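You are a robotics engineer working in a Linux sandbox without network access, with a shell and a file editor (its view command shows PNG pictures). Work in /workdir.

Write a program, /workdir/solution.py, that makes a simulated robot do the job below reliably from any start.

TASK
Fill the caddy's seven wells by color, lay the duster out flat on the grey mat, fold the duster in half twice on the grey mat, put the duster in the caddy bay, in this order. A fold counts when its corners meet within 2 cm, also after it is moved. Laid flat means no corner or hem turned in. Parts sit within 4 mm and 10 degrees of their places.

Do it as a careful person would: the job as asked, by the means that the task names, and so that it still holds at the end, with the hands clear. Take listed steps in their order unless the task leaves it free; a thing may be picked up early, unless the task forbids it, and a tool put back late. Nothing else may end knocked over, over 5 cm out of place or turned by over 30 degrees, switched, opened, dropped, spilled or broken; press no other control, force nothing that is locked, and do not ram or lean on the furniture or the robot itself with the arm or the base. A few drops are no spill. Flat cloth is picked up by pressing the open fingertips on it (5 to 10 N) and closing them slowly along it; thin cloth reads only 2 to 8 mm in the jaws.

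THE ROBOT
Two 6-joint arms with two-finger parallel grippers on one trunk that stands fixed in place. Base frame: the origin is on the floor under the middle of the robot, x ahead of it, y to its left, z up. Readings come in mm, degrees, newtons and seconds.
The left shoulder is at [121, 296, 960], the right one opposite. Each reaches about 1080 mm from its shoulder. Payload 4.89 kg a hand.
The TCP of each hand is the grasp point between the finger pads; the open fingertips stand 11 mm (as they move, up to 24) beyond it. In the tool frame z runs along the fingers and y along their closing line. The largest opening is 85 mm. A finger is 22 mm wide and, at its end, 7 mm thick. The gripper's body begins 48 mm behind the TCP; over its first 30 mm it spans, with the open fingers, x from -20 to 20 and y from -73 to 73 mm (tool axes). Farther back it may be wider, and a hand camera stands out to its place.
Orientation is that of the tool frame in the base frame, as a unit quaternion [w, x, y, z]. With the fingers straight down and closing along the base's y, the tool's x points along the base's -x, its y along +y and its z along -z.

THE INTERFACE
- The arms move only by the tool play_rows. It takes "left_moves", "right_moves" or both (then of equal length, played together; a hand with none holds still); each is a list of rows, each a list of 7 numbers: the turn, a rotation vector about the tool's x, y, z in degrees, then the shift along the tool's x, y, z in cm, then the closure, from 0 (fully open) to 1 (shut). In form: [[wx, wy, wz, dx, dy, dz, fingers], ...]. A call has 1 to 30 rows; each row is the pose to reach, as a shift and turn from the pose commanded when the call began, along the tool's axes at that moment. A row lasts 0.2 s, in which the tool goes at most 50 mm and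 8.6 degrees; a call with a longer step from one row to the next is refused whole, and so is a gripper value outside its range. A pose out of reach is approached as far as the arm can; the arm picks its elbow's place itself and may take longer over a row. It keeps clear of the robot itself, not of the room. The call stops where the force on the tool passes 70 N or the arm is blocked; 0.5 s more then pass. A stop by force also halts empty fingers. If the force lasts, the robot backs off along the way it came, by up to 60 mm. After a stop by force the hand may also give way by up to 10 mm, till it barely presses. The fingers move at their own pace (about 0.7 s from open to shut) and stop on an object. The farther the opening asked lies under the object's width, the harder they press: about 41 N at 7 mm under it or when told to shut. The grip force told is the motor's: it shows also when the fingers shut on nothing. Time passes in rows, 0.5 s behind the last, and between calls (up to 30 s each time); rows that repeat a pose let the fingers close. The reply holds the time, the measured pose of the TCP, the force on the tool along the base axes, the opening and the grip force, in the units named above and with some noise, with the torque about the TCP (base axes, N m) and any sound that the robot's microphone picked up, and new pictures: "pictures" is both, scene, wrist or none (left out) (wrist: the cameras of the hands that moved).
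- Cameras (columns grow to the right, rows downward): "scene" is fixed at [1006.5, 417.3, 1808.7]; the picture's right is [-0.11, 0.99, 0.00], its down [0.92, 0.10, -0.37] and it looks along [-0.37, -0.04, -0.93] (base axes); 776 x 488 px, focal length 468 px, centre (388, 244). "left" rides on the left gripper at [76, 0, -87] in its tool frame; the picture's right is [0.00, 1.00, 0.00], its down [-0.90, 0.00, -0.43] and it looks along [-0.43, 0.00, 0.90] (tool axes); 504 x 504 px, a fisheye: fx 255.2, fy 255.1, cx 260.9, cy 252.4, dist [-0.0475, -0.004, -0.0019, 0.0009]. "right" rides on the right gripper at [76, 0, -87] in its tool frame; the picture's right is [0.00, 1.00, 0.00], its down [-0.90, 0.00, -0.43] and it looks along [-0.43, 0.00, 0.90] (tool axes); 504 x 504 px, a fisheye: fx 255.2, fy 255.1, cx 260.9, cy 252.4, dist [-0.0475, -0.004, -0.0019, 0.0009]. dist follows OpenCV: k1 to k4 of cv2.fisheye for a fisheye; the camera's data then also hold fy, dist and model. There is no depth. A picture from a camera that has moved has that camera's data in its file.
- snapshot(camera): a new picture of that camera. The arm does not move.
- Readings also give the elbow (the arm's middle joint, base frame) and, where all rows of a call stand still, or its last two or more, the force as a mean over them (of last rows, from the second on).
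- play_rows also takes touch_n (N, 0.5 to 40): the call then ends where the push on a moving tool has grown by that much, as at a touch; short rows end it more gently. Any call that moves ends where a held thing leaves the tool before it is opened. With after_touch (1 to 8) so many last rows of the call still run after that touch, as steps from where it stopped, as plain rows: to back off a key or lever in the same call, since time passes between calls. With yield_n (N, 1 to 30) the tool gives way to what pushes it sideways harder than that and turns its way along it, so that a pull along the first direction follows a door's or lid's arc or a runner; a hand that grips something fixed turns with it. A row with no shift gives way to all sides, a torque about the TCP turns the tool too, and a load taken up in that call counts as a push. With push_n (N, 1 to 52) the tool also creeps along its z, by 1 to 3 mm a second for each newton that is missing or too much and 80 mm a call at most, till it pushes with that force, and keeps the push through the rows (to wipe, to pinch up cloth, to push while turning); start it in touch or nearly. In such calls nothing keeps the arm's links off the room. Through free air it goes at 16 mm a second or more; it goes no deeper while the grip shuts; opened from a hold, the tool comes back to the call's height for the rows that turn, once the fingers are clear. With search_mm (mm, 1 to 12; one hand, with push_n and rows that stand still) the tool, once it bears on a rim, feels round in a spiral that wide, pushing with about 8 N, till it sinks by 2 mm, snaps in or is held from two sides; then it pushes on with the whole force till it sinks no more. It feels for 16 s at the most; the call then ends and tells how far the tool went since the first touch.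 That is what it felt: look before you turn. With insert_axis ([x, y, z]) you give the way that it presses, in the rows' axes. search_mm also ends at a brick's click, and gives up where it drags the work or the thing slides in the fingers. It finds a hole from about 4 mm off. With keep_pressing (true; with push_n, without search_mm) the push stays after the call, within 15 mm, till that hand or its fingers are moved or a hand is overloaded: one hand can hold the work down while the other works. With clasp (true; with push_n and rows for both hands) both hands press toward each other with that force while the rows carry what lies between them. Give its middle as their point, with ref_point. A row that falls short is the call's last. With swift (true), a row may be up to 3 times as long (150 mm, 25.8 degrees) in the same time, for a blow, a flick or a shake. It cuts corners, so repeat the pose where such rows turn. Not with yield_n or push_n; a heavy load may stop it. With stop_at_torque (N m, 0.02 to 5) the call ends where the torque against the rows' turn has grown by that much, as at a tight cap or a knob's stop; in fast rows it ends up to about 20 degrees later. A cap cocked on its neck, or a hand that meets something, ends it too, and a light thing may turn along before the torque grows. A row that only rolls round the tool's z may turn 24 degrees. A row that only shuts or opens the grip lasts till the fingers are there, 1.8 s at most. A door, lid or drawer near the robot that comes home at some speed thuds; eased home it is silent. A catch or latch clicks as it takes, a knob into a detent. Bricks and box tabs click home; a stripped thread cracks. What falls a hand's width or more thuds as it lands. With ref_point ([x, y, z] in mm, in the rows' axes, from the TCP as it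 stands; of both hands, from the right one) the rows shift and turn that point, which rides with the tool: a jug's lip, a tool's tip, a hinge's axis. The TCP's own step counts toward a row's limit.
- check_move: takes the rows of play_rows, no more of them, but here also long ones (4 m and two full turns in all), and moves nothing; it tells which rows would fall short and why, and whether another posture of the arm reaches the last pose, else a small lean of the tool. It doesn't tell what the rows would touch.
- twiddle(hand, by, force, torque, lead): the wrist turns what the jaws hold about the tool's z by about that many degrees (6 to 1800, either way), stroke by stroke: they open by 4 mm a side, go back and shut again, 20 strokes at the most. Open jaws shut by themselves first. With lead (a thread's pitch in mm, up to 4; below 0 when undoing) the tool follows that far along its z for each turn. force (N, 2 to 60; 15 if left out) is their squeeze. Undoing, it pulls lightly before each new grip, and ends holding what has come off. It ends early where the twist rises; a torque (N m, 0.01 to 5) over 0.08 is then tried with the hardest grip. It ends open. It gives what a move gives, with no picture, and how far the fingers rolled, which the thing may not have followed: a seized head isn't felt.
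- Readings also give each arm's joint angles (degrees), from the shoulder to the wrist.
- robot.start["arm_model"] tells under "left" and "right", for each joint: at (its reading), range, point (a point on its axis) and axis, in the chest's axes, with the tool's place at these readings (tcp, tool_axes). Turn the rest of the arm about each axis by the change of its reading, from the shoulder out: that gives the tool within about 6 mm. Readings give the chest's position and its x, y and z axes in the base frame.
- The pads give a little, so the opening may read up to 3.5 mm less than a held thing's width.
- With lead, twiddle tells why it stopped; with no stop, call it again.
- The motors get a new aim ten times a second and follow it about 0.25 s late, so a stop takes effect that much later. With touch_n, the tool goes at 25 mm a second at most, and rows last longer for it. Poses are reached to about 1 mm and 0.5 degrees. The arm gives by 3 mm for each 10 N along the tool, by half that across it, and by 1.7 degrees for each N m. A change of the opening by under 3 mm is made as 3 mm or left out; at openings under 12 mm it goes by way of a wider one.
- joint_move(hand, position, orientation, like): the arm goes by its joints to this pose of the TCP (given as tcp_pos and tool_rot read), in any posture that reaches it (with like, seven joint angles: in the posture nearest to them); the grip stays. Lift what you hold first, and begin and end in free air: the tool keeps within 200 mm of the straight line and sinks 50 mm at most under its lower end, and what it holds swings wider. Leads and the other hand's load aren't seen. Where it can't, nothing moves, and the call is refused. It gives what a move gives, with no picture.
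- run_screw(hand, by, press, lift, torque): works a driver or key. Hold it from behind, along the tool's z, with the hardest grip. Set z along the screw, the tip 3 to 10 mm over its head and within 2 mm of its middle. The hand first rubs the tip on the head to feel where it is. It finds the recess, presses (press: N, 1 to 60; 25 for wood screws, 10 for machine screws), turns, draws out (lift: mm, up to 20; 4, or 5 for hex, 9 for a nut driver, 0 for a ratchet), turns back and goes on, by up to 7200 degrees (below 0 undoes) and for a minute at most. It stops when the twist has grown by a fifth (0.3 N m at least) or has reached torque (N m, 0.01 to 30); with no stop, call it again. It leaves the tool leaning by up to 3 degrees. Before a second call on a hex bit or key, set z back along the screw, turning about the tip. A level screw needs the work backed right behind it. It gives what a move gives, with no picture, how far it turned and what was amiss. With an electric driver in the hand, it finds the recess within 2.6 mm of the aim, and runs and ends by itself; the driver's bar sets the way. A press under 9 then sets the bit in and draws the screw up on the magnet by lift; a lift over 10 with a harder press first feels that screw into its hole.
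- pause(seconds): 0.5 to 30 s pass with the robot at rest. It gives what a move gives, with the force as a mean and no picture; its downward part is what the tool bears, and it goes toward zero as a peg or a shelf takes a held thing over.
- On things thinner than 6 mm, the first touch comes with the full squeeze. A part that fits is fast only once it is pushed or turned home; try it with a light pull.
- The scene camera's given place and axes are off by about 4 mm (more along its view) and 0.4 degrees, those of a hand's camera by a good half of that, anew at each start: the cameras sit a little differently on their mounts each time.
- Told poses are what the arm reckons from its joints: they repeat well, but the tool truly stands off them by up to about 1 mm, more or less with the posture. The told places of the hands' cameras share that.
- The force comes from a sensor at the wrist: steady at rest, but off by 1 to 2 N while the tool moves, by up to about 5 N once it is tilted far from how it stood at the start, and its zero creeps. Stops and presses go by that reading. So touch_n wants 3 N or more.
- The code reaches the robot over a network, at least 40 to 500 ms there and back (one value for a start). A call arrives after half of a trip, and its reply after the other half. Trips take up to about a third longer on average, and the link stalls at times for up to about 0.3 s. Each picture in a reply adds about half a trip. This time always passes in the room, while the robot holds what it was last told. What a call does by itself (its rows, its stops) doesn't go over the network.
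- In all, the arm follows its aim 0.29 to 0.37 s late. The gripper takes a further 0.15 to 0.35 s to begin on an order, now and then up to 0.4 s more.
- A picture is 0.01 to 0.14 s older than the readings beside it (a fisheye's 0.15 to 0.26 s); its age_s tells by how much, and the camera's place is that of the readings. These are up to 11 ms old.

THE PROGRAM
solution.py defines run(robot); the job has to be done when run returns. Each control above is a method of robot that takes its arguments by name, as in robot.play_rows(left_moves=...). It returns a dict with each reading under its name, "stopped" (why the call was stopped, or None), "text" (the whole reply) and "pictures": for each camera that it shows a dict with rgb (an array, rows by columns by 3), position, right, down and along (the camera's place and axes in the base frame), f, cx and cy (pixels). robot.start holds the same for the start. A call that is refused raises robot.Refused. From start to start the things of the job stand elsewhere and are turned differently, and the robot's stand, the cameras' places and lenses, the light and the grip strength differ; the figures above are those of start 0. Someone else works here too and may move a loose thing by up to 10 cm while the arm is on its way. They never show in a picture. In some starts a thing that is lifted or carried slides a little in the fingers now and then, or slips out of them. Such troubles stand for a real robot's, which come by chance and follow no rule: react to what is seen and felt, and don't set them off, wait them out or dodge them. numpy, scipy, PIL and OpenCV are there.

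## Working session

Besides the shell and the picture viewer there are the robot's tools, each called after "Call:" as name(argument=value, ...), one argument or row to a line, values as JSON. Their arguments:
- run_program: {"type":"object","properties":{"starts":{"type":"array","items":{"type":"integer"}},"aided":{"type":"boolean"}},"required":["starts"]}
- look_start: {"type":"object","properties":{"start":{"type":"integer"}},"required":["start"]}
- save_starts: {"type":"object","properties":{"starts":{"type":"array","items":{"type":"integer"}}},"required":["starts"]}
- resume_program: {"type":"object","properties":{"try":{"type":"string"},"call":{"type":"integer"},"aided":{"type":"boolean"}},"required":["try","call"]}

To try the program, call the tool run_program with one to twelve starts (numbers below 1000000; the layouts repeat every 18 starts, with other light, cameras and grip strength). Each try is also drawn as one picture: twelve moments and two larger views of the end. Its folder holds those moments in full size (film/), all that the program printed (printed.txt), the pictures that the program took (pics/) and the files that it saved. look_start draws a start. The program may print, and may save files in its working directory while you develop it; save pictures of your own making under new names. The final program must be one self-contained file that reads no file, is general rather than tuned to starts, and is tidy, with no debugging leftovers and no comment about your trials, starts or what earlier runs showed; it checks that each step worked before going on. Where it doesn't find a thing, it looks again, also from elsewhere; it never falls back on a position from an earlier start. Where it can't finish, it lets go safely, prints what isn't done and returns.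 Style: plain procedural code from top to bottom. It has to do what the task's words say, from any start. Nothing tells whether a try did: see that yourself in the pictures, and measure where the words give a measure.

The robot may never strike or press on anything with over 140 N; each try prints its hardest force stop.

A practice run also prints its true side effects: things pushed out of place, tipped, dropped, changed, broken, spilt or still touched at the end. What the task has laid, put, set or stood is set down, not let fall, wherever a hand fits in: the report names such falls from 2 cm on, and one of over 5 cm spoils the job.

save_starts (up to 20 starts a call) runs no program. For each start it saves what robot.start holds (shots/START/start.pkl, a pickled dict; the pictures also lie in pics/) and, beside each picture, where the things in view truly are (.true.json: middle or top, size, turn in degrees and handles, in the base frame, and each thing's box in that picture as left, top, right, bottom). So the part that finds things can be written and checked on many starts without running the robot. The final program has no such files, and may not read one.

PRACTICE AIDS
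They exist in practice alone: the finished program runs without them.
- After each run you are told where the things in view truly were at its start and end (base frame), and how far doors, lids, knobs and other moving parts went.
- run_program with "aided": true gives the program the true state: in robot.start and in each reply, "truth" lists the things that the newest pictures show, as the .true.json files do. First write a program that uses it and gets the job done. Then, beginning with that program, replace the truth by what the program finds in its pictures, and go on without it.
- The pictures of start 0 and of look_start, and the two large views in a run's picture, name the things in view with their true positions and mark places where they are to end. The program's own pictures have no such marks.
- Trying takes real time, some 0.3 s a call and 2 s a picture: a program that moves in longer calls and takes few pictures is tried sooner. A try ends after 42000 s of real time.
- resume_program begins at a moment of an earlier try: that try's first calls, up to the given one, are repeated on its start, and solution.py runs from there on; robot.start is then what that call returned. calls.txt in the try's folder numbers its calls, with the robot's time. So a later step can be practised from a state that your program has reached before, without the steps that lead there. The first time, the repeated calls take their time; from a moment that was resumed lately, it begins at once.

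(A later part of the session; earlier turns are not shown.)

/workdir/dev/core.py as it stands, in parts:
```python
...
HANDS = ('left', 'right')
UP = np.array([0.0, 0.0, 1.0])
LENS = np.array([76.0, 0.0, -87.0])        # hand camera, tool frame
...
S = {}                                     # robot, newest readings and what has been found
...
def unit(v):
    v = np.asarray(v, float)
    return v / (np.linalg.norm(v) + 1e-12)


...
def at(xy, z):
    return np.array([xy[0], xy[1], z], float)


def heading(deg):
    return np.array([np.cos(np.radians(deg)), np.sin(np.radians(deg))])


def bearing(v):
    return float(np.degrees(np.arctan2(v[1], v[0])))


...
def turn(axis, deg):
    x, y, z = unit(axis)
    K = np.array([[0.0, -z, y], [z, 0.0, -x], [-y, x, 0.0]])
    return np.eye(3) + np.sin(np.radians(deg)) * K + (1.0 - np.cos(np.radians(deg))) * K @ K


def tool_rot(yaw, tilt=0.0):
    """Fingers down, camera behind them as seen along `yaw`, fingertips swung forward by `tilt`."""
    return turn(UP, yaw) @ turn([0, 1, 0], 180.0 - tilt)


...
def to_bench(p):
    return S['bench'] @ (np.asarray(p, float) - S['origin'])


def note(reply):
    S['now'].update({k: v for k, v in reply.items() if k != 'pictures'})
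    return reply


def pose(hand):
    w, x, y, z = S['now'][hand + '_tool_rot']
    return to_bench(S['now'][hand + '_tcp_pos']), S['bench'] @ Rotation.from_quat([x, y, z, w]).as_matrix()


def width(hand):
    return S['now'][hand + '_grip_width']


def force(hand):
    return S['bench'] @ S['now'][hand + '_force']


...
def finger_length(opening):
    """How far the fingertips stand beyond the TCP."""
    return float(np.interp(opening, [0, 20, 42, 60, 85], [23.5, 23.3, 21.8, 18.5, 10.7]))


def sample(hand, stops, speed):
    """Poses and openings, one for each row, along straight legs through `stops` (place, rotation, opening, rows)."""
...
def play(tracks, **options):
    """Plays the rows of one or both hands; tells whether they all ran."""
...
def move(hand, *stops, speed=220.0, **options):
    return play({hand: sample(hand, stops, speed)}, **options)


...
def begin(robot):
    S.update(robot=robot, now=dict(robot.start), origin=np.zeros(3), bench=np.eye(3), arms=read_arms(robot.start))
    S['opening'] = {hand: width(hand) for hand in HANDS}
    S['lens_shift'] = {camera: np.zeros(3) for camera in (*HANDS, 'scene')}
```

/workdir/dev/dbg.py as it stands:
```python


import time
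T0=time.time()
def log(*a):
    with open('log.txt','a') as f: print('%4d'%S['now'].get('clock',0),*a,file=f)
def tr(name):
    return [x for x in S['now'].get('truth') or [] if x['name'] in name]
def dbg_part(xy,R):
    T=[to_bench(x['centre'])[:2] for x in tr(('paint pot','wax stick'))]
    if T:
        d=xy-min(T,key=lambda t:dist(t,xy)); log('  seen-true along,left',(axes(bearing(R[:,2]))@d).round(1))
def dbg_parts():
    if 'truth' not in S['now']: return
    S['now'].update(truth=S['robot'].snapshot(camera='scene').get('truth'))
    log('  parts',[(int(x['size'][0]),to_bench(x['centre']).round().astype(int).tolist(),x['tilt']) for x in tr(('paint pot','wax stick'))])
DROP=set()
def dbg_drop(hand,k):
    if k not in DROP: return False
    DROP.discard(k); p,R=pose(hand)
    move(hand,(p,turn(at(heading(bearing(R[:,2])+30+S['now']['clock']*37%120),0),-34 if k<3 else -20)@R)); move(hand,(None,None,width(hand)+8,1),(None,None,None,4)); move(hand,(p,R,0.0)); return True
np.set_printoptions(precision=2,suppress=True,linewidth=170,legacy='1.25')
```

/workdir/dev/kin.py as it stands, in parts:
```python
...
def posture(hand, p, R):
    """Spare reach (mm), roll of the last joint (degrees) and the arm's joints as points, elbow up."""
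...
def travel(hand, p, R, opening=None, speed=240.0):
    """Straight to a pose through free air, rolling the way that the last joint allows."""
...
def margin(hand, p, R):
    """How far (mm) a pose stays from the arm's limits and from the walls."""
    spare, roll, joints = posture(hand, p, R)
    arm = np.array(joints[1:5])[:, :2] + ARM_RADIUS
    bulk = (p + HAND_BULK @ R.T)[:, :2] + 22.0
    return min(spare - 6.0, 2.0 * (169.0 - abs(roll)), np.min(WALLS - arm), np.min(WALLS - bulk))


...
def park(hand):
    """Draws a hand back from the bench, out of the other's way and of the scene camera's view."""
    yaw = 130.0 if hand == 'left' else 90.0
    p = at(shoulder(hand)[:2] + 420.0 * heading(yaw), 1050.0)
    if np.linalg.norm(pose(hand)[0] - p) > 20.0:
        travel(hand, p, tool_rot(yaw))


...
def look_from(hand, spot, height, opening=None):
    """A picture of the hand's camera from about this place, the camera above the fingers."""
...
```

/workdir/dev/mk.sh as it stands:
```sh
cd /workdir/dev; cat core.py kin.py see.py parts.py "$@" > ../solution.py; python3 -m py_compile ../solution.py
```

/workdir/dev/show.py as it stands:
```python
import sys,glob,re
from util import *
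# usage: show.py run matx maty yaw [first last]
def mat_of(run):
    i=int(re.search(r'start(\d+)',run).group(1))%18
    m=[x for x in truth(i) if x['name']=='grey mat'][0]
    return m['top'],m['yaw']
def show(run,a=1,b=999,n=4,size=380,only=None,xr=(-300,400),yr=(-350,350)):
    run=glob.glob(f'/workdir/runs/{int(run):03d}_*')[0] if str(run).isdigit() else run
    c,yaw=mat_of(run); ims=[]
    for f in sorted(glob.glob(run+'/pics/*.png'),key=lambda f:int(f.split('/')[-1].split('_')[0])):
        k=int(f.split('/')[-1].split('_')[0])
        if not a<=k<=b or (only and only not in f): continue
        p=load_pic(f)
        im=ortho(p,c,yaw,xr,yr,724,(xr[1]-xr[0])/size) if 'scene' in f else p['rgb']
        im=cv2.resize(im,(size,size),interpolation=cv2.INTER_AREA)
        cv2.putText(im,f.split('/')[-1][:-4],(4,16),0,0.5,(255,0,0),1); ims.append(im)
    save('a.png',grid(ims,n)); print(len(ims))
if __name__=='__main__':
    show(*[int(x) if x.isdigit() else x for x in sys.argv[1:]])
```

```bash
cd /workdir; for i in 3 7; do echo == $i; grep -E "LOST|lid|lying|read_caddy|SHORT|parts" runs/026_start$i/log.txt | sed -E 's/\((39|19), \[[-0-9]+, [-0-9]+, 7(45|46|51|52)\], [01]\),? ?//g' | cut -c1-130; done; grep -h -E "read_caddy|labels" runs/026_start2/log.txt; grep -h peck runs/026*/log.txt | grep -v "\[0. 0.\] 72" | head
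```

```text
== 3
  13 read_caddy 7 [509.2   40.95] -0.27 0.3
  33 LOST 6 [370.99  29.81 833.7 ] 0.0
  33   parts [(19, [359, 14, 730], 90)]
 155 LOST 0 [274.72 130.52 835.8 ] 0.0
 155   parts [(19, [359, 14, 730], 90)]
 258  lying 0.91 [360.6   15.47] 57.5
 258  lying grip [ 2.4  0.   0.   0.  19. ]
 283  lying 0.74 [ 62. -89.] 22.5
 305   parts [(19, [62, -91, 747], 0)]
 333   parts []
== 7
  13 read_caddy 7 [513.57  46.8 ] -0.08 10.7
  16 read_caddy 7 [511.27  41.84] -0.04 0.2
  79 LOST 2 [226.83 124.28 836.5 ] 0.0
  79   parts [(39, [277, 141, 739], 89), ]
 146 SHORT stopped in row 3 (right hand): the held thing left the tool; the comma []
 146 LOST 5 [249.34 199.49 833.7 ] 0.0
 146   parts [(39, [277, 141, 739], 89), (19, [308, 212, 730], 90), ]
 188  lying 0.95 [278.64 143.92] -2.5
 188  lying grip [ 6.4  0.   0.   0.  39. ]
 213  lying 1.0 [ 68. -95.] 17.5
 213  lid [40.  38.5]
 242   parts [(39, [69, -95, 748], 0), (19, [308, 212, 730], 90), ]
 277  lying 1.0 [309.64 212.92] 10.0
 277  lying grip [ 10.8 270.    0.  -18.   50. ]
 308  lying 1.0 [ 71. -92.] 15.0
 336   parts [(19, [71, -93, 747], 0), ]
 357 LOST 5 [ 69.81 -97.37 834.  ] 0.0
 357   parts [(19, [70, -110, 732], 90), ]
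 378  lying 1.0 [  71.64 -108.08] 90.0
 378  lying grip [  2.4 180.    0.    0.   19. ]
 412  lying 1.0 [ 68. -94.] 17.5
 434   parts [(19, [68, -95, 747], 0), ]
 462   parts []
  11 read_caddy 7 [518.14  44.9 ] 0.01 14.8
  14 read_caddy 7 [510.36  41.41] -0.01 -0.2
  14 labels [[148, 168, 172], [47, 92, 73], [26, 56, 97], [153, 149, 77], [81, 32, 25], [53, 39, 21], [2, 5, 5]]
 216  peck [0. 0.] 744.9 19.2
 220  peck [1.2 0. ] 745.2 19.2
 225  peck [-1.2  0. ] 726.7 19.2
  63  peck [0. 0.] 744.8 19.2
  67  peck [0.9 0.8] 744.9 19.2
  71  peck [-0.9 -0.8] 744.8 19.2
  75  peck [-0.2  1.2] 745.5 19.2
  81  peck [ 0.2 -1.2] 726.6 19.2
 103  peck [0. 0.] 745.2 18.8
 107  peck [0.9 0.8] 745.6 18.8
```

```bash
cd /workdir/dev; cat > aid.py <<'EOF'


def setup(robot):
    begin(robot)
    for h in HANDS: S['opening'][h]=width(h) if width(h)>8 else 0.0
    m=[x for x in robot.snapshot(camera='scene')['truth'] if x['name']=='grey mat'][0]
    S['origin']=at(m['top'],0); S['bench']=turn(UP,-m['yaw'])
def corners(tag,cam='scene'):
    r=note(S['robot'].snapshot(camera=cam)); d=[x for x in r['truth'] if x['name']=='duster']
    if not d: log(tag,'unseen'); return None
    d=d[0]; C=np.array([to_bench(c) for c in d['own_corners']]); C[:,2]-=722
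    log(tag,'w',width('left'),width('right'),' '.join('(%d,%d,%d)'%tuple(c.round()) for c in C),'top',d['top_z']-722,'open',d['lies_open'])
    return C[:,:2]
def tip_pose(tip,R,opening=0.0):
    return tip-R[:,2]*finger_length(opening)+UP*11*abs(R[2,0])
def grip_rot(hand,tip,closing,prev=None,lean=0.0):
    """lean: wanted bearing-wise tilt toward heading(closing+90)"""
    best=None
    for yaw,sg in ((closing+90,1),(closing-90,-1)):
        if prev is not None and tool_rot(yaw)[:,1]@prev[:,1]<0: continue
        for tilt in range(-40,26,5):
            R=tool_rot(yaw,tilt); p=tip_pose(tip,R)
            cost=abs(tilt-sg*lean)+abs(posture(hand,p,R)[1])/20+10*max(0,8-margin(hand,p,R))
            if best is None or cost<best[0]: best=(cost,R)
    return best[1]
def together(stops,speed=150.,**o):
    """stops: list of ({hand:(p,R,opening)},rows)"""
    hands={h for st,_ in stops for h in st}
    cur={h:(*pose(h),S['opening'][h]) for h in hands}; legs={h:[] for h in hands}
    for st,n in stops:
        nxt={h:tuple(c if x is None else x for c,x in zip(cur[h],(*st.get(h,()),None,None,None))) for h in hands}
        for h in hands:
            n=max(n,np.linalg.norm(nxt[h][0]-cur[h][0])/(0.2*speed),np.degrees(Rotation.from_matrix(cur[h][1].T@nxt[h][1]).magnitude())/8)
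        for h in hands: legs[h].append((*nxt[h],np.ceil(n)))
        cur=nxt
    return play({h:sample(h,legs[h],speed) for h in hands},**o)
def pinch(G,w=45.,push=7.,rows=8,z=722.):
    """G: {hand:(xy,R)}"""
    P={h:tip_pose(at(xy,z),R,w) for h,(xy,R) in G.items()}
    for h in G: travel(h,P[h]+80*UP,G[h][1],w)
    together([({h:(P[h]+22*UP,) for h in G},1),({h:(P[h]+6*UP,) for h in G},3)])
    if not together([({h:() for h in G},7),({h:(None,None,0.) for h in G},rows),({},2)],push_n=push):
        together([({h:(None,None,0.) for h in G},1),({},3)],push_n=push)
    log('  pinch',[(round(pose(h)[0][2]-tip_pose(at(G[h][0],z),G[h][1])[2],1),round(force(h)[2],1),width(h)) for h in G])
def carry(path,speed=120.):
    """path: list of ({hand:tip},closing)"""
    Rs={h:pose(h)[1] for h in path[0][0]}; st=[]
    for tips,cl in path:
        Rs={h:grip_rot(h,tips[h],cl,Rs[h]) for h in tips}
        st.append(({h:(tip_pose(tips[h],Rs[h]),Rs[h]) for h in tips},1))
    return together(st,speed)
def release(hands,w=30.,away=(0,0,60)):
    together([({h:(None,None,w) for h in hands},3),({},2),({h:(pose(h)[0]+away,) for h in hands},4)])
EOF
cat > e1.py <<'EOF'


def run(robot):
    setup(robot)
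    for h in HANDS: move(h,(pose(h)[0]+60*UP,None)); park(h)
    C=corners('start')
    mid=C.mean(0); E=sorted([(C[i]+C[(i+1)%4])/2 for i in range(4)],key=lambda p:p[0])
    u=unit(E[3]-E[0]); cl=bearing(u)+90; f=heading(cl)
    T={'left':E[0]+u*25,'right':E[3]-u*25}
    pinch({h:(T[h],grip_rot(h,at(T[h],722),cl)) for h in HANDS})
    corners('pinched')
    carry([({h:at(T[h],722+60) for h in HANDS},cl),({h:at(T[h]-f*60,722+165) for h in HANDS},cl)])
    corners('up')
    carry([({h:at(T[h]-f*(60-d),722+z) for h in HANDS},cl) for d,z in ((30,125),(170,12))])
    corners('down')
    release(HANDS)
    for h in HANDS: park(h)
    corners('fold1'); look_from('right',mid,980.)
EOF
sh mk.sh dbg.py aid.py e1.py; tail -3 ../runs/010_start3/calls.txt
```

```text
18 63.8 s play_rows
19 68.3 s play_rows
20 68.5 s snapshot
```

Call:
resume_program(
  try="010_start3",
  call=20,
  aided=true,
)

```text
start 3: the program ran to its end; ended at 123 s after 23 calls; force stops 0; side effects: none; picture: runs/027_start3/film.png
truly, at the start (base frame, mm): paint pot middle [931.0, -249.0, 746.0], turned -151.0 degrees; paint pot middle [926.0, -325.0, 746.0], turned 73.0 degrees; paint pot middle [1018.0, -252.0, 746.0], turned 13.0 degrees; wax stick middle [869.0, -263.0, 745.0], turned -116.0 degrees; wax stick middle [827.0, -264.0, 745.0], turned -18.0 degrees; wax stick middle [1026.0, -364.0, 745.0], turned 45.0 degrees; wax stick middle [830.0, -346.0, 745.0], turned -105.0 degrees; duster middle [654.0, -272.0, 735.0], its own corners [[638.0, -208.0, 721.0], [557.0, -256.0, 721.0], [773.0, -309.0, 721.0], [727.0, -180.0, 722.0]], 32% lying open; grey mat top [798.0, 25.0, 722.0], turned -90.0 degrees; caddy bay top [686.0, -483.0, 726.0], turned -90.0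 degrees; touch-up caddy middle [748.0, -483.0, 738.0], turned -90.0 degrees
truly, at the end (base frame, mm): paint pot middle [931.0, -249.0, 746.0], turned -151.0 degrees; paint pot middle [926.0, -325.0, 746.0], turned 73.0 degrees; paint pot middle [1018.0, -252.0, 746.0], turned 13.0 degrees; wax stick middle [869.0, -263.0, 745.0], turned -116.0 degrees; wax stick middle [827.0, -264.0, 745.0], turned -18.0 degrees; wax stick middle [1026.0, -364.0, 745.0], turned 45.0 degrees; wax stick middle [830.0, -346.0, 745.0], turned -105.0 degrees; duster middle [785.0, 24.0, 724.0], its own corners [[731.0, 173.0, 723.0], [738.0, -121.0, 725.0], [708.0, -127.0, 731.0], [706.0, 169.0, 732.0]], 54% lying open; grey mat top [798.0, 25.0, 722.0], turned -90.0 degrees; caddy bay top [686.0, -483.0, 726.0], turned -90.0 degrees; work shorts middle [768.0, 380.0, 746.0], its own corners (two of the hem, then the upper outer ends) [[845.0, 352.0, 721.0], [668.0, 344.0, 721.0], [779.0, 384.0, 741.0], [789.0, 355.0, 748.0]], the middle of its top edge [840.0, 339.0, 744.0], 21% lying open
```

```bash
cd /workdir/dev; cat > v.py <<'EOF'
import sys
from show import *
# v.py RUN[:start] [first last cols size] : scene pics as plan, wrist pics raw
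a=sys.argv[1].split(':'); run=glob.glob('/workdir/runs/%03d_*%s'%(int(a[0]),(a+[''])[1]))[0]
x=[int(v) for v in sys.argv[2:6]]; x+= [1,999,4,330][len(x):]
show(run,*x,only=(sys.argv[6:]+[None])[0],xr=(-240,280),yr=(-280,240))
print(''.join(l[:170].rstrip('\n')+'\n' for l in open(run+'/log.txt').readlines()[-45:]))
EOF
python3 v.py 27 1 999 3 380
```

```text
8
  73 start w 43.1 43.1 (-147,-195,1) (148,-190,2) (138,78,1) (-139,75,1) top 18.0 open 0.94
  96   pinch [(1.4, 6.9, 2.5), (1.7, 8.3, 2.9)]
  96 pinched w 2.5 2.9 (-147,-177,1) (148,-170,2) (146,82,1) (-139,75,1) top 18.0 open 0.88
  99 up w 2.1 2.5 (-145,-99,46) (143,-120,45) (151,-108,17) (-145,-105,19) top 175.0 open 0.12
 102 down w 2.1 2.5 (-148,-67,1) (147,-60,3) (152,-91,8) (-144,-92,10) top 25.0 open 0.52
 114 fold1 w 30.4 30.4 (-148,-67,1) (146,-60,3) (152,-90,9) (-144,-92,10) top 17.0 open 0.54
```

View /workdir/my/a.png

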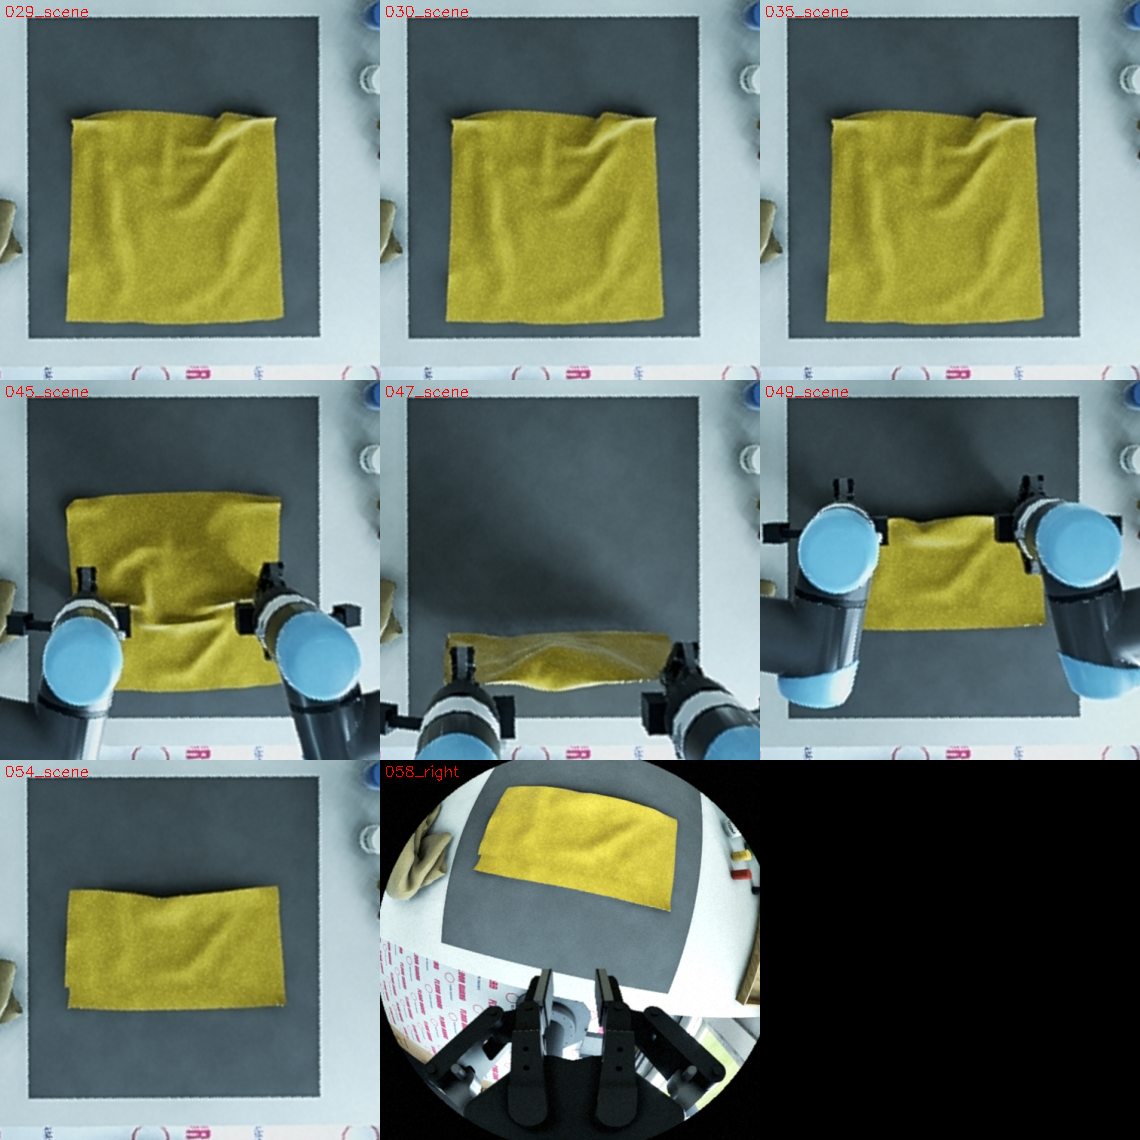

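```bash
cd /workdir/dev; cat > e1.py <<'EOF'


def run(robot):
    setup(robot)
    for h in HANDS: move(h,(pose(h)[0]+60*UP,None))
    C=corners('start')
    mid=C.mean(0); E=[C[0]+unit(C[3]-C[0])*149,C[1]+unit(C[2]-C[1])*149]
    u=unit(E[1]-E[0]); cl=bearing(u)+90; f=heading(cl)
    T={'left':E[0]+u*25,'right':E[1]-u*25}
    pinch({h:(T[h],grip_rot(h,at(T[h],722),cl)) for h in HANDS})
    carry([({h:at(T[h],722+60) for h in HANDS},cl),({h:at(T[h]-f*100,722+165) for h in HANDS},cl)])
    corners('up')
    carry([({h:at(T[h]-f*(100-d),722+z) for h in HANDS},cl) for d,z in ((30,125),(170,12))])
    release(HANDS)
    for h in HANDS: park(h)
    corners('fold1')
EOF
sh mk.sh dbg.py aid.py e1.py
```

```text
(no output)
```

Call:
resume_program(
  try="010_start3",
  call=20,
  aided=true,
)

```text
start 3: the program ran to its end; ended at 112 s after 15 calls; force stops 0; side effects: none; picture: runs/028_start3/film.png
truly, at the start (base frame, mm): paint pot middle [931.0, -249.0, 746.0], turned -151.0 degrees; paint pot middle [926.0, -325.0, 746.0], turned 73.0 degrees; paint pot middle [1018.0, -252.0, 746.0], turned 13.0 degrees; wax stick middle [869.0, -263.0, 745.0], turned -116.0 degrees; wax stick middle [827.0, -264.0, 745.0], turned -18.0 degrees; wax stick middle [1026.0, -364.0, 745.0], turned 45.0 degrees; wax stick middle [830.0, -346.0, 745.0], turned -105.0 degrees; duster middle [654.0, -272.0, 735.0], its own corners [[638.0, -208.0, 721.0], [557.0, -256.0, 721.0], [773.0, -309.0, 721.0], [727.0, -180.0, 722.0]], 32% lying open; grey mat top [798.0, 25.0, 722.0], turned -90.0 degrees; caddy bay top [686.0, -483.0, 726.0], turned -90.0 degrees; touch-up caddy middle [748.0, -483.0, 738.0], turned -90.0 degrees
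truly, at the end (base frame, mm): paint pot middle [931.0, -249.0, 746.0], turned -151.0 degrees; paint pot middle [926.0, -325.0, 746.0], turned 73.0 degrees; paint pot middle [1018.0, -252.0, 746.0], turned 13.0 degrees; wax stick middle [869.0, -263.0, 745.0], turned -116.0 degrees; wax stick middle [827.0, -264.0, 745.0], turned -18.0 degrees; wax stick middle [1026.0, -364.0, 745.0], turned 45.0 degrees; wax stick middle [830.0, -346.0, 745.0], turned -105.0 degrees; duster middle [760.0, 23.0, 724.0], its own corners [[692.0, 172.0, 723.0], [698.0, -122.0, 726.0], [698.0, -128.0, 725.0], [693.0, 169.0, 723.0]], 49% lying open; grey mat top [798.0, 25.0, 722.0], turned -90.0 degrees; caddy bay top [686.0, -483.0, 726.0], turned -90.0 degrees; touch-up caddy middle [748.0, -483.0, 738.0], turned -90.0 degrees
```

```bash
cd /workdir/dev; cat ../runs/028*/log.txt; tail -1 ../runs/028*/calls.txt
```

```text
  71 start w 43.1 43.1 (-147,-195,1) (148,-190,2) (138,78,1) (-139,75,1) top 18.0 open 0.94
  94   pinch [(1.3, 7.9, 4.8), (1.8, 8.4, 2.1)]
  97 up w 2.1 2.1 (-142,-138,31) (145,-144,31) (151,-143,34) (-143,-138,33) top 175.0 open 0.1
 111 fold1 w 29.6 30.4 (-147,-106,1) (147,-100,4) (153,-100,3) (-144,-105,1) top 20.0 open 0.49
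35 111.8 s snapshot
```

```bash
cd /workdir/dev; cat > e1.py <<'EOF'


def run(robot):
    setup(robot)
    h='right'
    for xy,w,push,rows in (((95,-55),75,20,10),((-60,-55),75,10,14),((20,-90),50,25,8),((20,20),50,10,8)):
        xy=np.array(xy,float)
        pinch({h:(xy,grip_rot(h,at(xy,722),0))},w,push,rows)
        move(h,(pose(h)[0]+35*UP,None),speed=60); corners('lift',h)
        move(h,(pose(h)[0]-30*UP,None),speed=60); release([h],w)
    park(h); corners('end')
EOF
sh mk.sh dbg.py aid.py e1.py
```

```text
(no output)
```

Call:
resume_program(
  try="028_start3",
  call=35,
  aided=true,
)

```text
start 3: the program ran to its end; ended at 189 s after 31 calls; force stops 0; side effects: none; picture: runs/029_start3/film.png
truly, at the start (base frame, mm): paint pot middle [931.0, -249.0, 746.0], turned -151.0 degrees; paint pot middle [926.0, -325.0, 746.0], turned 73.0 degrees; paint pot middle [1018.0, -252.0, 746.0], turned 13.0 degrees; wax stick middle [869.0, -263.0, 745.0], turned -116.0 degrees; wax stick middle [827.0, -264.0, 745.0], turned -18.0 degrees; wax stick middle [1026.0, -364.0, 745.0], turned 45.0 degrees; wax stick middle [830.0, -346.0, 745.0], turned -105.0 degrees; duster middle [654.0, -272.0, 735.0], its own corners [[638.0, -208.0, 721.0], [557.0, -256.0, 721.0], [773.0, -309.0, 721.0], [727.0, -180.0, 722.0]], 32% lying open; grey mat top [798.0, 25.0, 722.0], turned -90.0 degrees; caddy bay top [686.0, -483.0, 726.0], turned -90.0 degrees; touch-up caddy middle [748.0, -483.0, 738.0], turned -90.0 degrees
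truly, at the end (base frame, mm): paint pot middle [931.0, -249.0, 746.0], turned -151.0 degrees; paint pot middle [926.0, -325.0, 746.0], turned 73.0 degrees; paint pot middle [1018.0, -252.0, 746.0], turned 13.0 degrees; wax stick middle [869.0, -263.0, 745.0], turned -116.0 degrees; wax stick middle [827.0, -264.0, 745.0], turned -18.0 degrees; wax stick middle [1026.0, -364.0, 745.0], turned 45.0 degrees; wax stick middle [830.0, -346.0, 745.0], turned -105.0 degrees; duster middle [758.0, 23.0, 728.0], its own corners [[675.0, 136.0, 723.0], [700.0, -91.0, 726.0], [711.0, -125.0, 728.0], [694.0, 168.0, 730.0]], 45% lying open; grey mat top [798.0, 25.0, 722.0], turned -90.0 degrees; caddy bay top [686.0, -483.0, 726.0], turned -90.0 degrees; touch-up caddy middle [748.0, -483.0, 738.0], turned -90.0 degrees
```

```bash
cd /workdir/dev; python3 v.py 29 56 999 3 330
```

```text
5
 125   pinch [(2.2, 20.1, 9.7)]
 126 lift w 29.6 2.9 (-102,-134,1) (111,-93,6) (153,-99,6) (-144,-104,6) top 51.0 open 0.44
 145   pinch [(1.8, 10.2, 4.8)]
 147 lift w 29.6 2.1 (-115,-89,5) (129,-102,4) (153,-99,4) (-144,-102,9) top 61.0 open 0.42
 162   pinch [(2.3, 24.9, 11.2)]
 163 lift w 29.6 11.2 (-112,-124,1) (117,-109,4) (153,-99,5) (-144,-103,8) top 40.0 open 0.46
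 178   pinch [(2.1, 10.0, 8.0)]
 179 lift w 29.6 2.1 (-111,-123,1) (115,-97,5) (150,-87,7) (-143,-104,8) top 46.0 open 0.44
 188 end w 29.6 50.4 (-111,-123,1) (116,-98,4) (150,-87,6) (-143,-104,8) top 33.0 open 0.45
```

View /workdir/my/a.png

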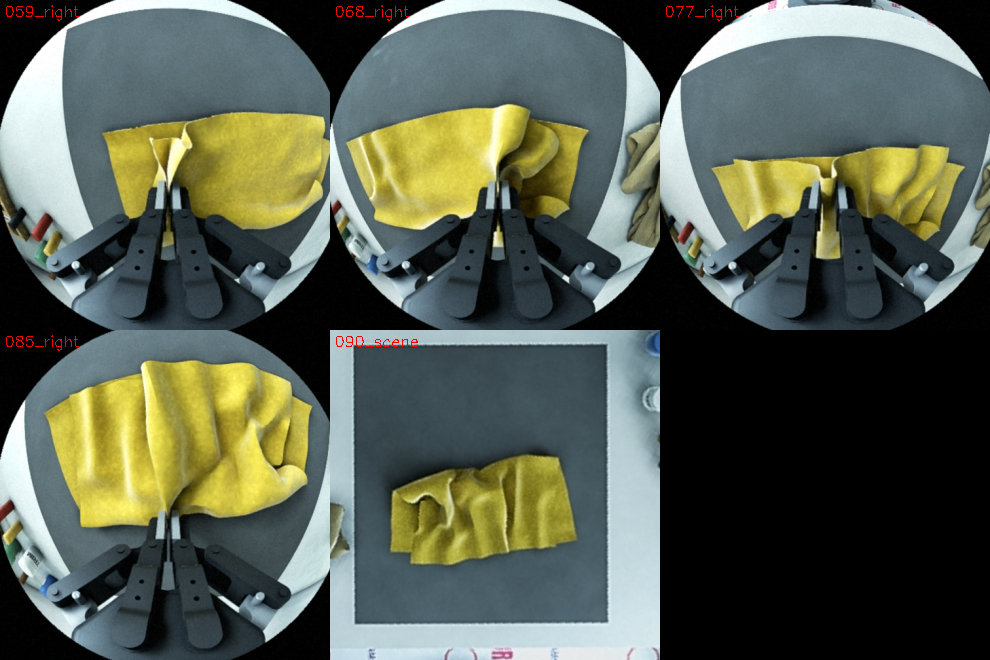

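```bash
cd /workdir/dev; cat >> aid.py <<'EOF'
def scoop(h,hem,f,bite=32.,w=48.,roll=8.,push=7.,rows=10,z=722.,R0=None):
    pin=at(hem+f*bite,z); F=at(f,0)
    R=grip_rot(h,pin,bearing(f)) if R0 is None else R0
    R=turn(np.cross(UP,F),-roll)@R
    y=R[:,1]*np.sign(R[:,1]@F)
    tcp=lambda w: tip_pose(pin+2*UP-y*w/2,R,w)
    p=tcp(w)
    travel(h,p+70*UP,R,w); move(h,(p+14*UP,R,w,2))
    move(h,(p-8*UP,R,w,4),touch_n=4)
    z0=pose(h)[0][2]-p[2]
    ok=move(h,(None,None,w,3),*[(at(tcp(w*t),p[2]+z0),R,w*t) for t in np.linspace(1,0,rows+1)[1:]],(None,None,0.,2),push_n=push)
    if not ok: move(h,(None,None,0.,1),(None,None,0.,3),push_n=push)
    log('  scoop touch %.1f end %.1f f %.1f w %.1f'%(z0,pose(h)[0][2]-tcp(0)[2],force(h)[2],width(h)),ok)
    return R
EOF
cat > e1.py <<'EOF'


def run(robot):
    setup(robot)
    h='right'
    hem=np.array([150.,-40.]); f=np.array([-1.,0.]); bite=32
    R=scoop(h,hem,f,bite)
    corners('scooped',h)
    a=hem+f*bite; span=298-2*bite
    tip=lambda t,z:(tip_pose(at(a+f*span*t,722+z),R),R)
    move(h,tip(0.03,25),tip(0.2,70),speed=100); corners('1',h)
    move(h,tip(0.5,95),tip(0.8,70),speed=100); corners('2')
    move(h,tip(0.97,30),tip(1,14),speed=100); corners('3',h)
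    move(h,(None,None,40.,4),(None,None,None,2)); corners('open',h)
    move(h,(pose(h)[0]+at(f*20,60),None),speed=60)
    look_from(h,np.array([-70.,-35.]),930.)
    park(h); corners('end')
EOF
sh mk.sh dbg.py aid.py e1.py
```

```text
(no output)
```

Call:
resume_program(
  try="028_start3",
  call=35,
  aided=true,
)

```text
start 3: the program ran to its end; ended at 149 s after 20 calls; force stops 0; side effects: none; picture: runs/030_start3/film.png
truly, at the start (base frame, mm): paint pot middle [931.0, -249.0, 746.0], turned -151.0 degrees; paint pot middle [926.0, -325.0, 746.0], turned 73.0 degrees; paint pot middle [1018.0, -252.0, 746.0], turned 13.0 degrees; wax stick middle [869.0, -263.0, 745.0], turned -116.0 degrees; wax stick middle [827.0, -264.0, 745.0], turned -18.0 degrees; wax stick middle [1026.0, -364.0, 745.0], turned 45.0 degrees; wax stick middle [830.0, -346.0, 745.0], turned -105.0 degrees; duster middle [654.0, -272.0, 735.0], its own corners [[638.0, -208.0, 721.0], [557.0, -256.0, 721.0], [773.0, -309.0, 721.0], [727.0, -180.0, 722.0]], 32% lying open; grey mat top [798.0, 25.0, 722.0], turned -90.0 degrees; caddy bay top [686.0, -483.0, 726.0], turned -90.0 degrees; touch-up caddy middle [748.0, -483.0, 738.0], turned -90.0 degrees
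truly, at the end (base frame, mm): paint pot middle [931.0, -249.0, 746.0], turned -151.0 degrees; paint pot middle [926.0, -325.0, 746.0], turned 73.0 degrees; paint pot middle [1018.0, -252.0, 746.0], turned 13.0 degrees; wax stick middle [869.0, -263.0, 745.0], turned -116.0 degrees; wax stick middle [827.0, -264.0, 745.0], turned -18.0 degrees; wax stick middle [1026.0, -364.0, 745.0], turned 45.0 degrees; wax stick middle [830.0, -346.0, 745.0], turned -105.0 degrees; duster middle [760.0, 24.0, 725.0], its own corners [[692.0, 172.0, 723.0], [700.0, -120.0, 726.0], [704.0, -125.0, 725.0], [693.0, 169.0, 723.0]], 49% lying open; grey mat top [798.0, 25.0, 722.0], turned -90.0 degrees; caddy bay top [686.0, -483.0, 726.0], turned -90.0 degrees; touch-up caddy middle [748.0, -483.0, 738.0], turned -90.0 degrees
```

```bash
cd /workdir/dev; python3 v.py 30 56 999 4 330
```

```text
7
 122   scoop touch 5.8 end 0.1 f 7.7 w 0.0 True
 122 scooped w 29.6 0.0 (-147,-106,1) (137,-95,6) (150,-92,8) (-144,-105,1) top 20.0 open 0.48
 123 SHORT stopped in row 4 (right hand): the held thing left the tool; the comma []
 123 1 w 29.6 0.0 (-147,-106,1) (145,-98,4) (150,-94,3) (-144,-105,1) top 20.0 open 0.49
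 126 2 w 29.6 0.0 (-147,-106,1) (145,-98,4) (150,-94,3) (-144,-105,1) top 20.0 open 0.49
 128 3 w 29.6 0.0 (-147,-106,1) (145,-98,4) (150,-94,3) (-144,-105,1) top 20.0 open 0.49
 132 open w 29.6 40.1 (-147,-106,1) (145,-98,4) (150,-94,3) (-144,-105,1) top 20.0 open 0.49
 149 end w 29.6 40.1 (-147,-106,1) (145,-98,4) (150,-94,3) (-144,-105,1) top 20.0 open 0.49
```

View /workdir/my/a.png

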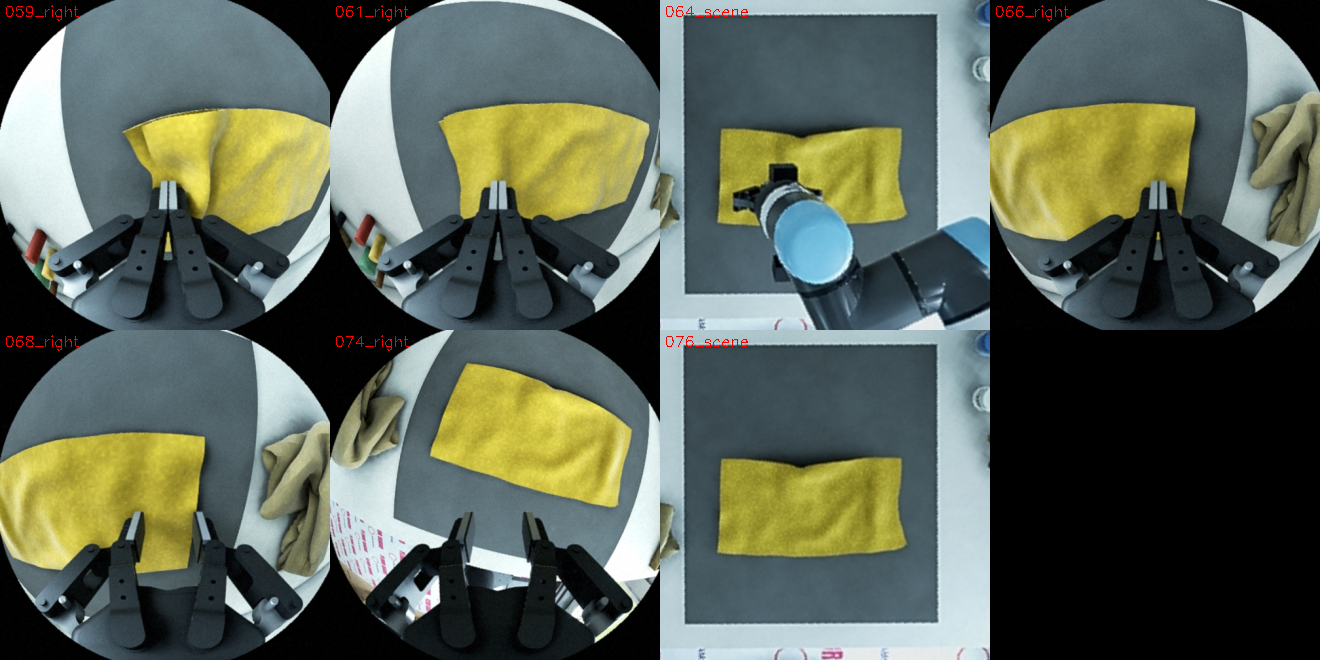

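```bash
cd /workdir/dev; cat >> aid.py <<'EOF'
def torque(h): return S['bench']@S['now'][h+'_torque']
def scoop2(h,hem,f,bite=32.,w=44.,d=2.0,push=8.,rows=10,z=722.,R0=None,probe=False,maxroll=8.):
    pin=at(hem+f*bite,z); F=at(f,0); A=np.cross(UP,F)
    R0=grip_rot(h,pin,bearing(f)) if R0 is None else R0
    def stop(w,d,dz=0):
        R=turn(A,-min(maxroll,np.degrees(np.arctan2(d,w+7))))@R0
        y=R[:,1]*np.sign(R[:,1]@F)
        return tip_pose(pin+(2+dz)*UP-y*w/2,R,w),R,w
    travel(h,*stop(w,d,70)); move(h,stop(w,d,14),(None,None,None,3))
    t0=torque(h); f0=force(h)
    move(h,(*stop(w,d,-8),4),touch_n=4)
    dz=pose(h)[0][2]-stop(w,d)[0][2]
    share=lambda:'F %.1f lever %.0f z %.1f'%((force(h)-f0)[2],-1000*((torque(h)-t0)@A)/(force(h)-f0)[2],pose(h)[0][2]-stop(w,d)[0][2])
    if probe:
        for dd in (0,1,1.5,2,2.5,3,4,d):
            p,R,_=stop(w,dd); move(h,(at(p,pose(h)[0][2]),R,w,2),(None,None,None,7),push_n=push); log('  d',dd,share())
    else:
        move(h,(None,None,w,5),push_n=push); log('  pressed',share())
    zz=pose(h)[0][2]
    ok=move(h,*[(at(stop(w*t,d)[0],zz),*stop(w*t,d)[1:]) for t in np.linspace(1,0,rows+1)[1:]],(None,None,0.,2),push_n=push)
    if not ok: move(h,(None,None,0.,1),(None,None,0.,3),push_n=push)
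    log('  scoop',bite,w,d,share(),width(h),ok)
    return pose(h)[1]
EOF
cat > e1.py <<'EOF'


def run(robot):
    setup(robot)
    h='right'
    for hem,f,d,probe in (((150.,-40.),(-1.,0.),2.0,True),((-146.,-40.),(1.,0.),2.5,False)):
        hem=np.array(hem); f=np.array(f)
        R=scoop2(h,hem,f,d=d,probe=probe)
        corners('scooped',h)
        move(h,(pose(h)[0]+35*UP,None),speed=60); corners('lift',h)
        move(h,(pose(h)[0]-25*UP-at(f*15,0),None),speed=60); release([h],30)
    park(h); corners('end')
EOF
sh mk.sh dbg.py aid.py e1.py
```

```text
(no output)
```

Call:
resume_program(
  try="028_start3",
  call=35,
  aided=true,
)

```text
start 3: the program ran to its end; ended at 172 s after 30 calls; force stops 0; side effects: none; picture: runs/031_start3/film.png
truly, at the start (base frame, mm): paint pot middle [931.0, -249.0, 746.0], turned -151.0 degrees; paint pot middle [926.0, -325.0, 746.0], turned 73.0 degrees; paint pot middle [1018.0, -252.0, 746.0], turned 13.0 degrees; wax stick middle [869.0, -263.0, 745.0], turned -116.0 degrees; wax stick middle [827.0, -264.0, 745.0], turned -18.0 degrees; wax stick middle [1026.0, -364.0, 745.0], turned 45.0 degrees; wax stick middle [830.0, -346.0, 745.0], turned -105.0 degrees; duster middle [654.0, -272.0, 735.0], its own corners [[638.0, -208.0, 721.0], [557.0, -256.0, 721.0], [773.0, -309.0, 721.0], [727.0, -180.0, 722.0]], 32% lying open; grey mat top [798.0, 25.0, 722.0], turned -90.0 degrees; caddy bay top [686.0, -483.0, 726.0], turned -90.0 degrees; touch-up caddy middle [748.0, -483.0, 738.0], turned -90.0 degrees
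truly, at the end (base frame, mm): paint pot middle [931.0, -249.0, 746.0], turned -151.0 degrees; paint pot middle [926.0, -325.0, 746.0], turned 73.0 degrees; paint pot middle [1018.0, -252.0, 746.0], turned 13.0 degrees; wax stick middle [869.0, -263.0, 745.0], turned -116.0 degrees; wax stick middle [827.0, -264.0, 745.0], turned -18.0 degrees; wax stick middle [1026.0, -364.0, 745.0], turned 45.0 degrees; wax stick middle [830.0, -346.0, 745.0], turned -105.0 degrees; duster middle [755.0, 18.0, 725.0], its own corners [[665.0, 153.0, 723.0], [712.0, -135.0, 726.0], [703.0, -127.0, 727.0], [701.0, 167.0, 726.0]], 49% lying open; grey mat top [798.0, 25.0, 722.0], turned -90.0 degrees; caddy bay top [686.0, -483.0, 726.0], turned -90.0 degrees; touch-up caddy middle [748.0, -483.0, 738.0], turned -90.0 degrees
```

```bash
cd /workdir/dev; python3 v.py 31 56 999 5 260
```

```text
5
 121   d 0 F 8.1 lever 38 z 0.1
 123   d 1 F 7.6 lever 36 z -0.1
 126   d 1.5 F 8.2 lever 21 z -0.2
 128   d 2 F 8.1 lever -16 z -0.1
 131   d 2.5 F 6.8 lever -25 z 0.5
 134   d 3 F 8.6 lever -20 z 0.5
 136   d 4 F 8.6 lever -26 z 1.3
 139   d 2.0 F 9.1 lever -31 z 0.1
 142   scoop 32.0 44.0 2.0 F 7.2 lever 4 z 2.4 3.6 True
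 142 scooped w 29.6 3.6 (-144,-108,1) (145,-79,16) (150,-86,1) (-144,-105,1) top 24.0 open 0.47
 144 lift w 29.6 2.1 (-139,-109,1) (141,-83,45) (152,-90,1) (-144,-106,1) top 52.0 open 0.47
 157   pressed F 7.5 lever -24 z -0.0
 160   scoop 32.0 44.0 2.5 F 6.6 lever 6 z 4.0 7.6 True
 160 scooped w 29.6 7.6 (-120,-130,1) (163,-82,1) (152,-95,4) (-134,-93,5) top 20.0 open 0.47
 162 lift w 29.6 2.1 (-124,-127,14) (163,-82,1) (152,-95,4) (-134,-93,27) top 52.0 open 0.47
 167 SHORT  ['reach, approached as far as the arm can: row 6 (row 6: joint 3 at its end (1 is at the shoulder); short by 8.0 mm and 0.0 degrees)']
 171 end w 29.6 30.4 (-128,-133,1) (160,-86,4) (152,-95,5) (-142,-97,4) top 20.0 open 0.49
```

View /workdir/my/a.png

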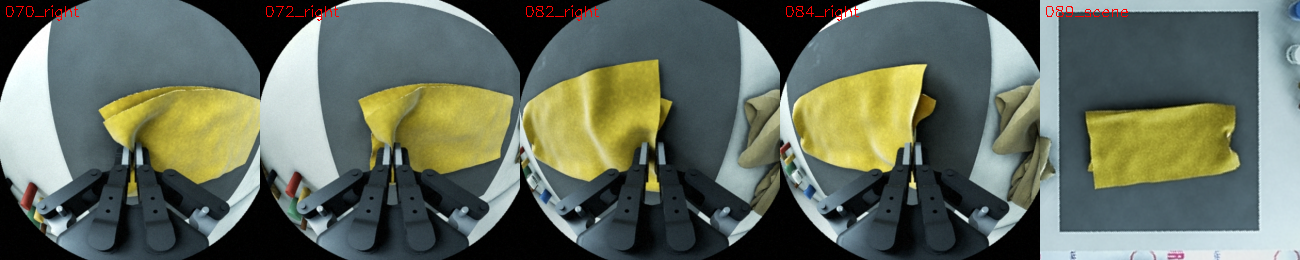

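```bash
cd /workdir/dev; cat >> aid.py <<'EOF'
def watch(h,spot,yaw,d=330.,z=860.):
    R=tool_rot(yaw,52.); travel(h,at(np.array(spot)-d*heading(yaw),z)-R@LENS,R,85.)
EOF
cat > e1.py <<'EOF'


def run(robot):
    setup(robot)
    h='right'; O=np.array([2.,30.])
    watch('left',(0,-20),35.)
    R=grip_rot(h,at(O,722),0)
    pinch({h:(O,R)},50.,8.)
    corners('pinched',h); corners('pinched','left')
    tip=lambda x,y,z:(tip_pose(at(O+[x,y],722+z),R),R)
    move(h,tip(0,-10,60),speed=80); corners('60','left')
    move(h,tip(0,-40,140),speed=80); corners('140','left')
    move(h,tip(-40,-70,235),speed=80); corners('235','left')
    move(h,tip(-40,-70,190),tip(30,-70,110),speed=80); corners('half','left')
    move(h,tip(140,-70,14),speed=80); corners('down','left')
    release([h]); park(h); corners('end')
EOF
sh mk.sh dbg.py aid.py e1.py
```

```text
(no output)
```

Call:
resume_program(
  try="028_start3",
  call=35,
  aided=true,
)

```text
start 3: the program ran to its end; ended at 146 s after 20 calls; force stops 0; side effects: none; picture: runs/032_start3/film.png
truly, at the start (base frame, mm): paint pot middle [931.0, -249.0, 746.0], turned -151.0 degrees; paint pot middle [926.0, -325.0, 746.0], turned 73.0 degrees; paint pot middle [1018.0, -252.0, 746.0], turned 13.0 degrees; wax stick middle [869.0, -263.0, 745.0], turned -116.0 degrees; wax stick middle [827.0, -264.0, 745.0], turned -18.0 degrees; wax stick middle [1026.0, -364.0, 745.0], turned 45.0 degrees; wax stick middle [830.0, -346.0, 745.0], turned -105.0 degrees; duster middle [654.0, -272.0, 735.0], its own corners [[638.0, -208.0, 721.0], [557.0, -256.0, 721.0], [773.0, -309.0, 721.0], [727.0, -180.0, 722.0]], 32% lying open; grey mat top [798.0, 25.0, 722.0], turned -90.0 degrees; caddy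 bay top [686.0, -483.0, 726.0], turned -90.0 degrees; touch-up caddy middle [748.0, -483.0, 738.0], turned -90.0 degrees
truly, at the end (base frame, mm): paint pot middle [931.0, -249.0, 746.0], turned -151.0 degrees; paint pot middle [926.0, -325.0, 746.0], turned 73.0 degrees; paint pot middle [1018.0, -252.0, 746.0], turned 13.0 degrees; wax stick middle [869.0, -263.0, 745.0], turned -116.0 degrees; wax stick middle [827.0, -264.0, 745.0], turned -18.0 degrees; wax stick middle [1026.0, -364.0, 745.0], turned 45.0 degrees; wax stick middle [830.0, -346.0, 745.0], turned -105.0 degrees; duster middle [730.0, -53.0, 733.0], its own corners [[736.0, 30.0, 723.0], [692.0, -2.0, 723.0], [708.0, -27.0, 723.0], [734.0, 40.0, 726.0]], 24% lying open; grey mat top [798.0, 25.0, 722.0], turned -90.0 degrees; caddy bay top [686.0, -483.0, 726.0], turned -90.0 degrees; work shorts middle [768.0, 380.0, 746.0], its own corners (two of the hem, then the upper outer ends) [[845.0, 352.0, 721.0], [668.0, 344.0, 721.0], [779.0, 384.0, 741.0], [789.0, 355.0, 748.0]], the middle of its top edge [840.0, 339.0, 744.0], 21% lying open; touch-up caddy middle [748.0, -483.0, 738.0], turned -90.0 degrees
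```

```bash
cd /workdir/dev; python3 v.py 32 56 999 4 330
```

```text
8
 126   pinch [(3.0, 8.4, 8.0)]
 126 pinched w 85.1 8.0 (-137,-95,2) (139,-85,4) (150,-90,5) (-139,-99,1) top 29.0 open 0.45
 126 pinched w 85.1 8.0 (-137,-95,2) (139,-85,4) (150,-90,5) (-139,-99,1) top 29.0 open 0.45
 128 60 w 85.1 2.9 (-128,-85,2) (127,-76,4) (138,-79,4) (-133,-89,2) top 78.0 open 0.4
 131 140 w 85.1 2.9 (-59,-52,2) (55,-75,1) (73,-56,1) (-66,-54,1) top 162.0 open 0.16
 133 235 w 85.1 2.9 (-26,-64,75) (1,-109,87) (27,-92,89) (-26,-62,62) top 256.0 open 0.13
 136 half w 85.1 2.5 (-4,-63,1) (26,-107,1) (53,-90,4) (-14,-67,4) top 132.0 open 0.14
 139 down w 85.1 2.5 (-5,-62,2) (27,-106,1) (52,-90,1) (-15,-64,4) top 39.0 open 0.22
 146 end w 85.1 30.4 (-5,-62,1) (27,-106,1) (52,-90,1) (-15,-64,4) top 32.0 open 0.24
```

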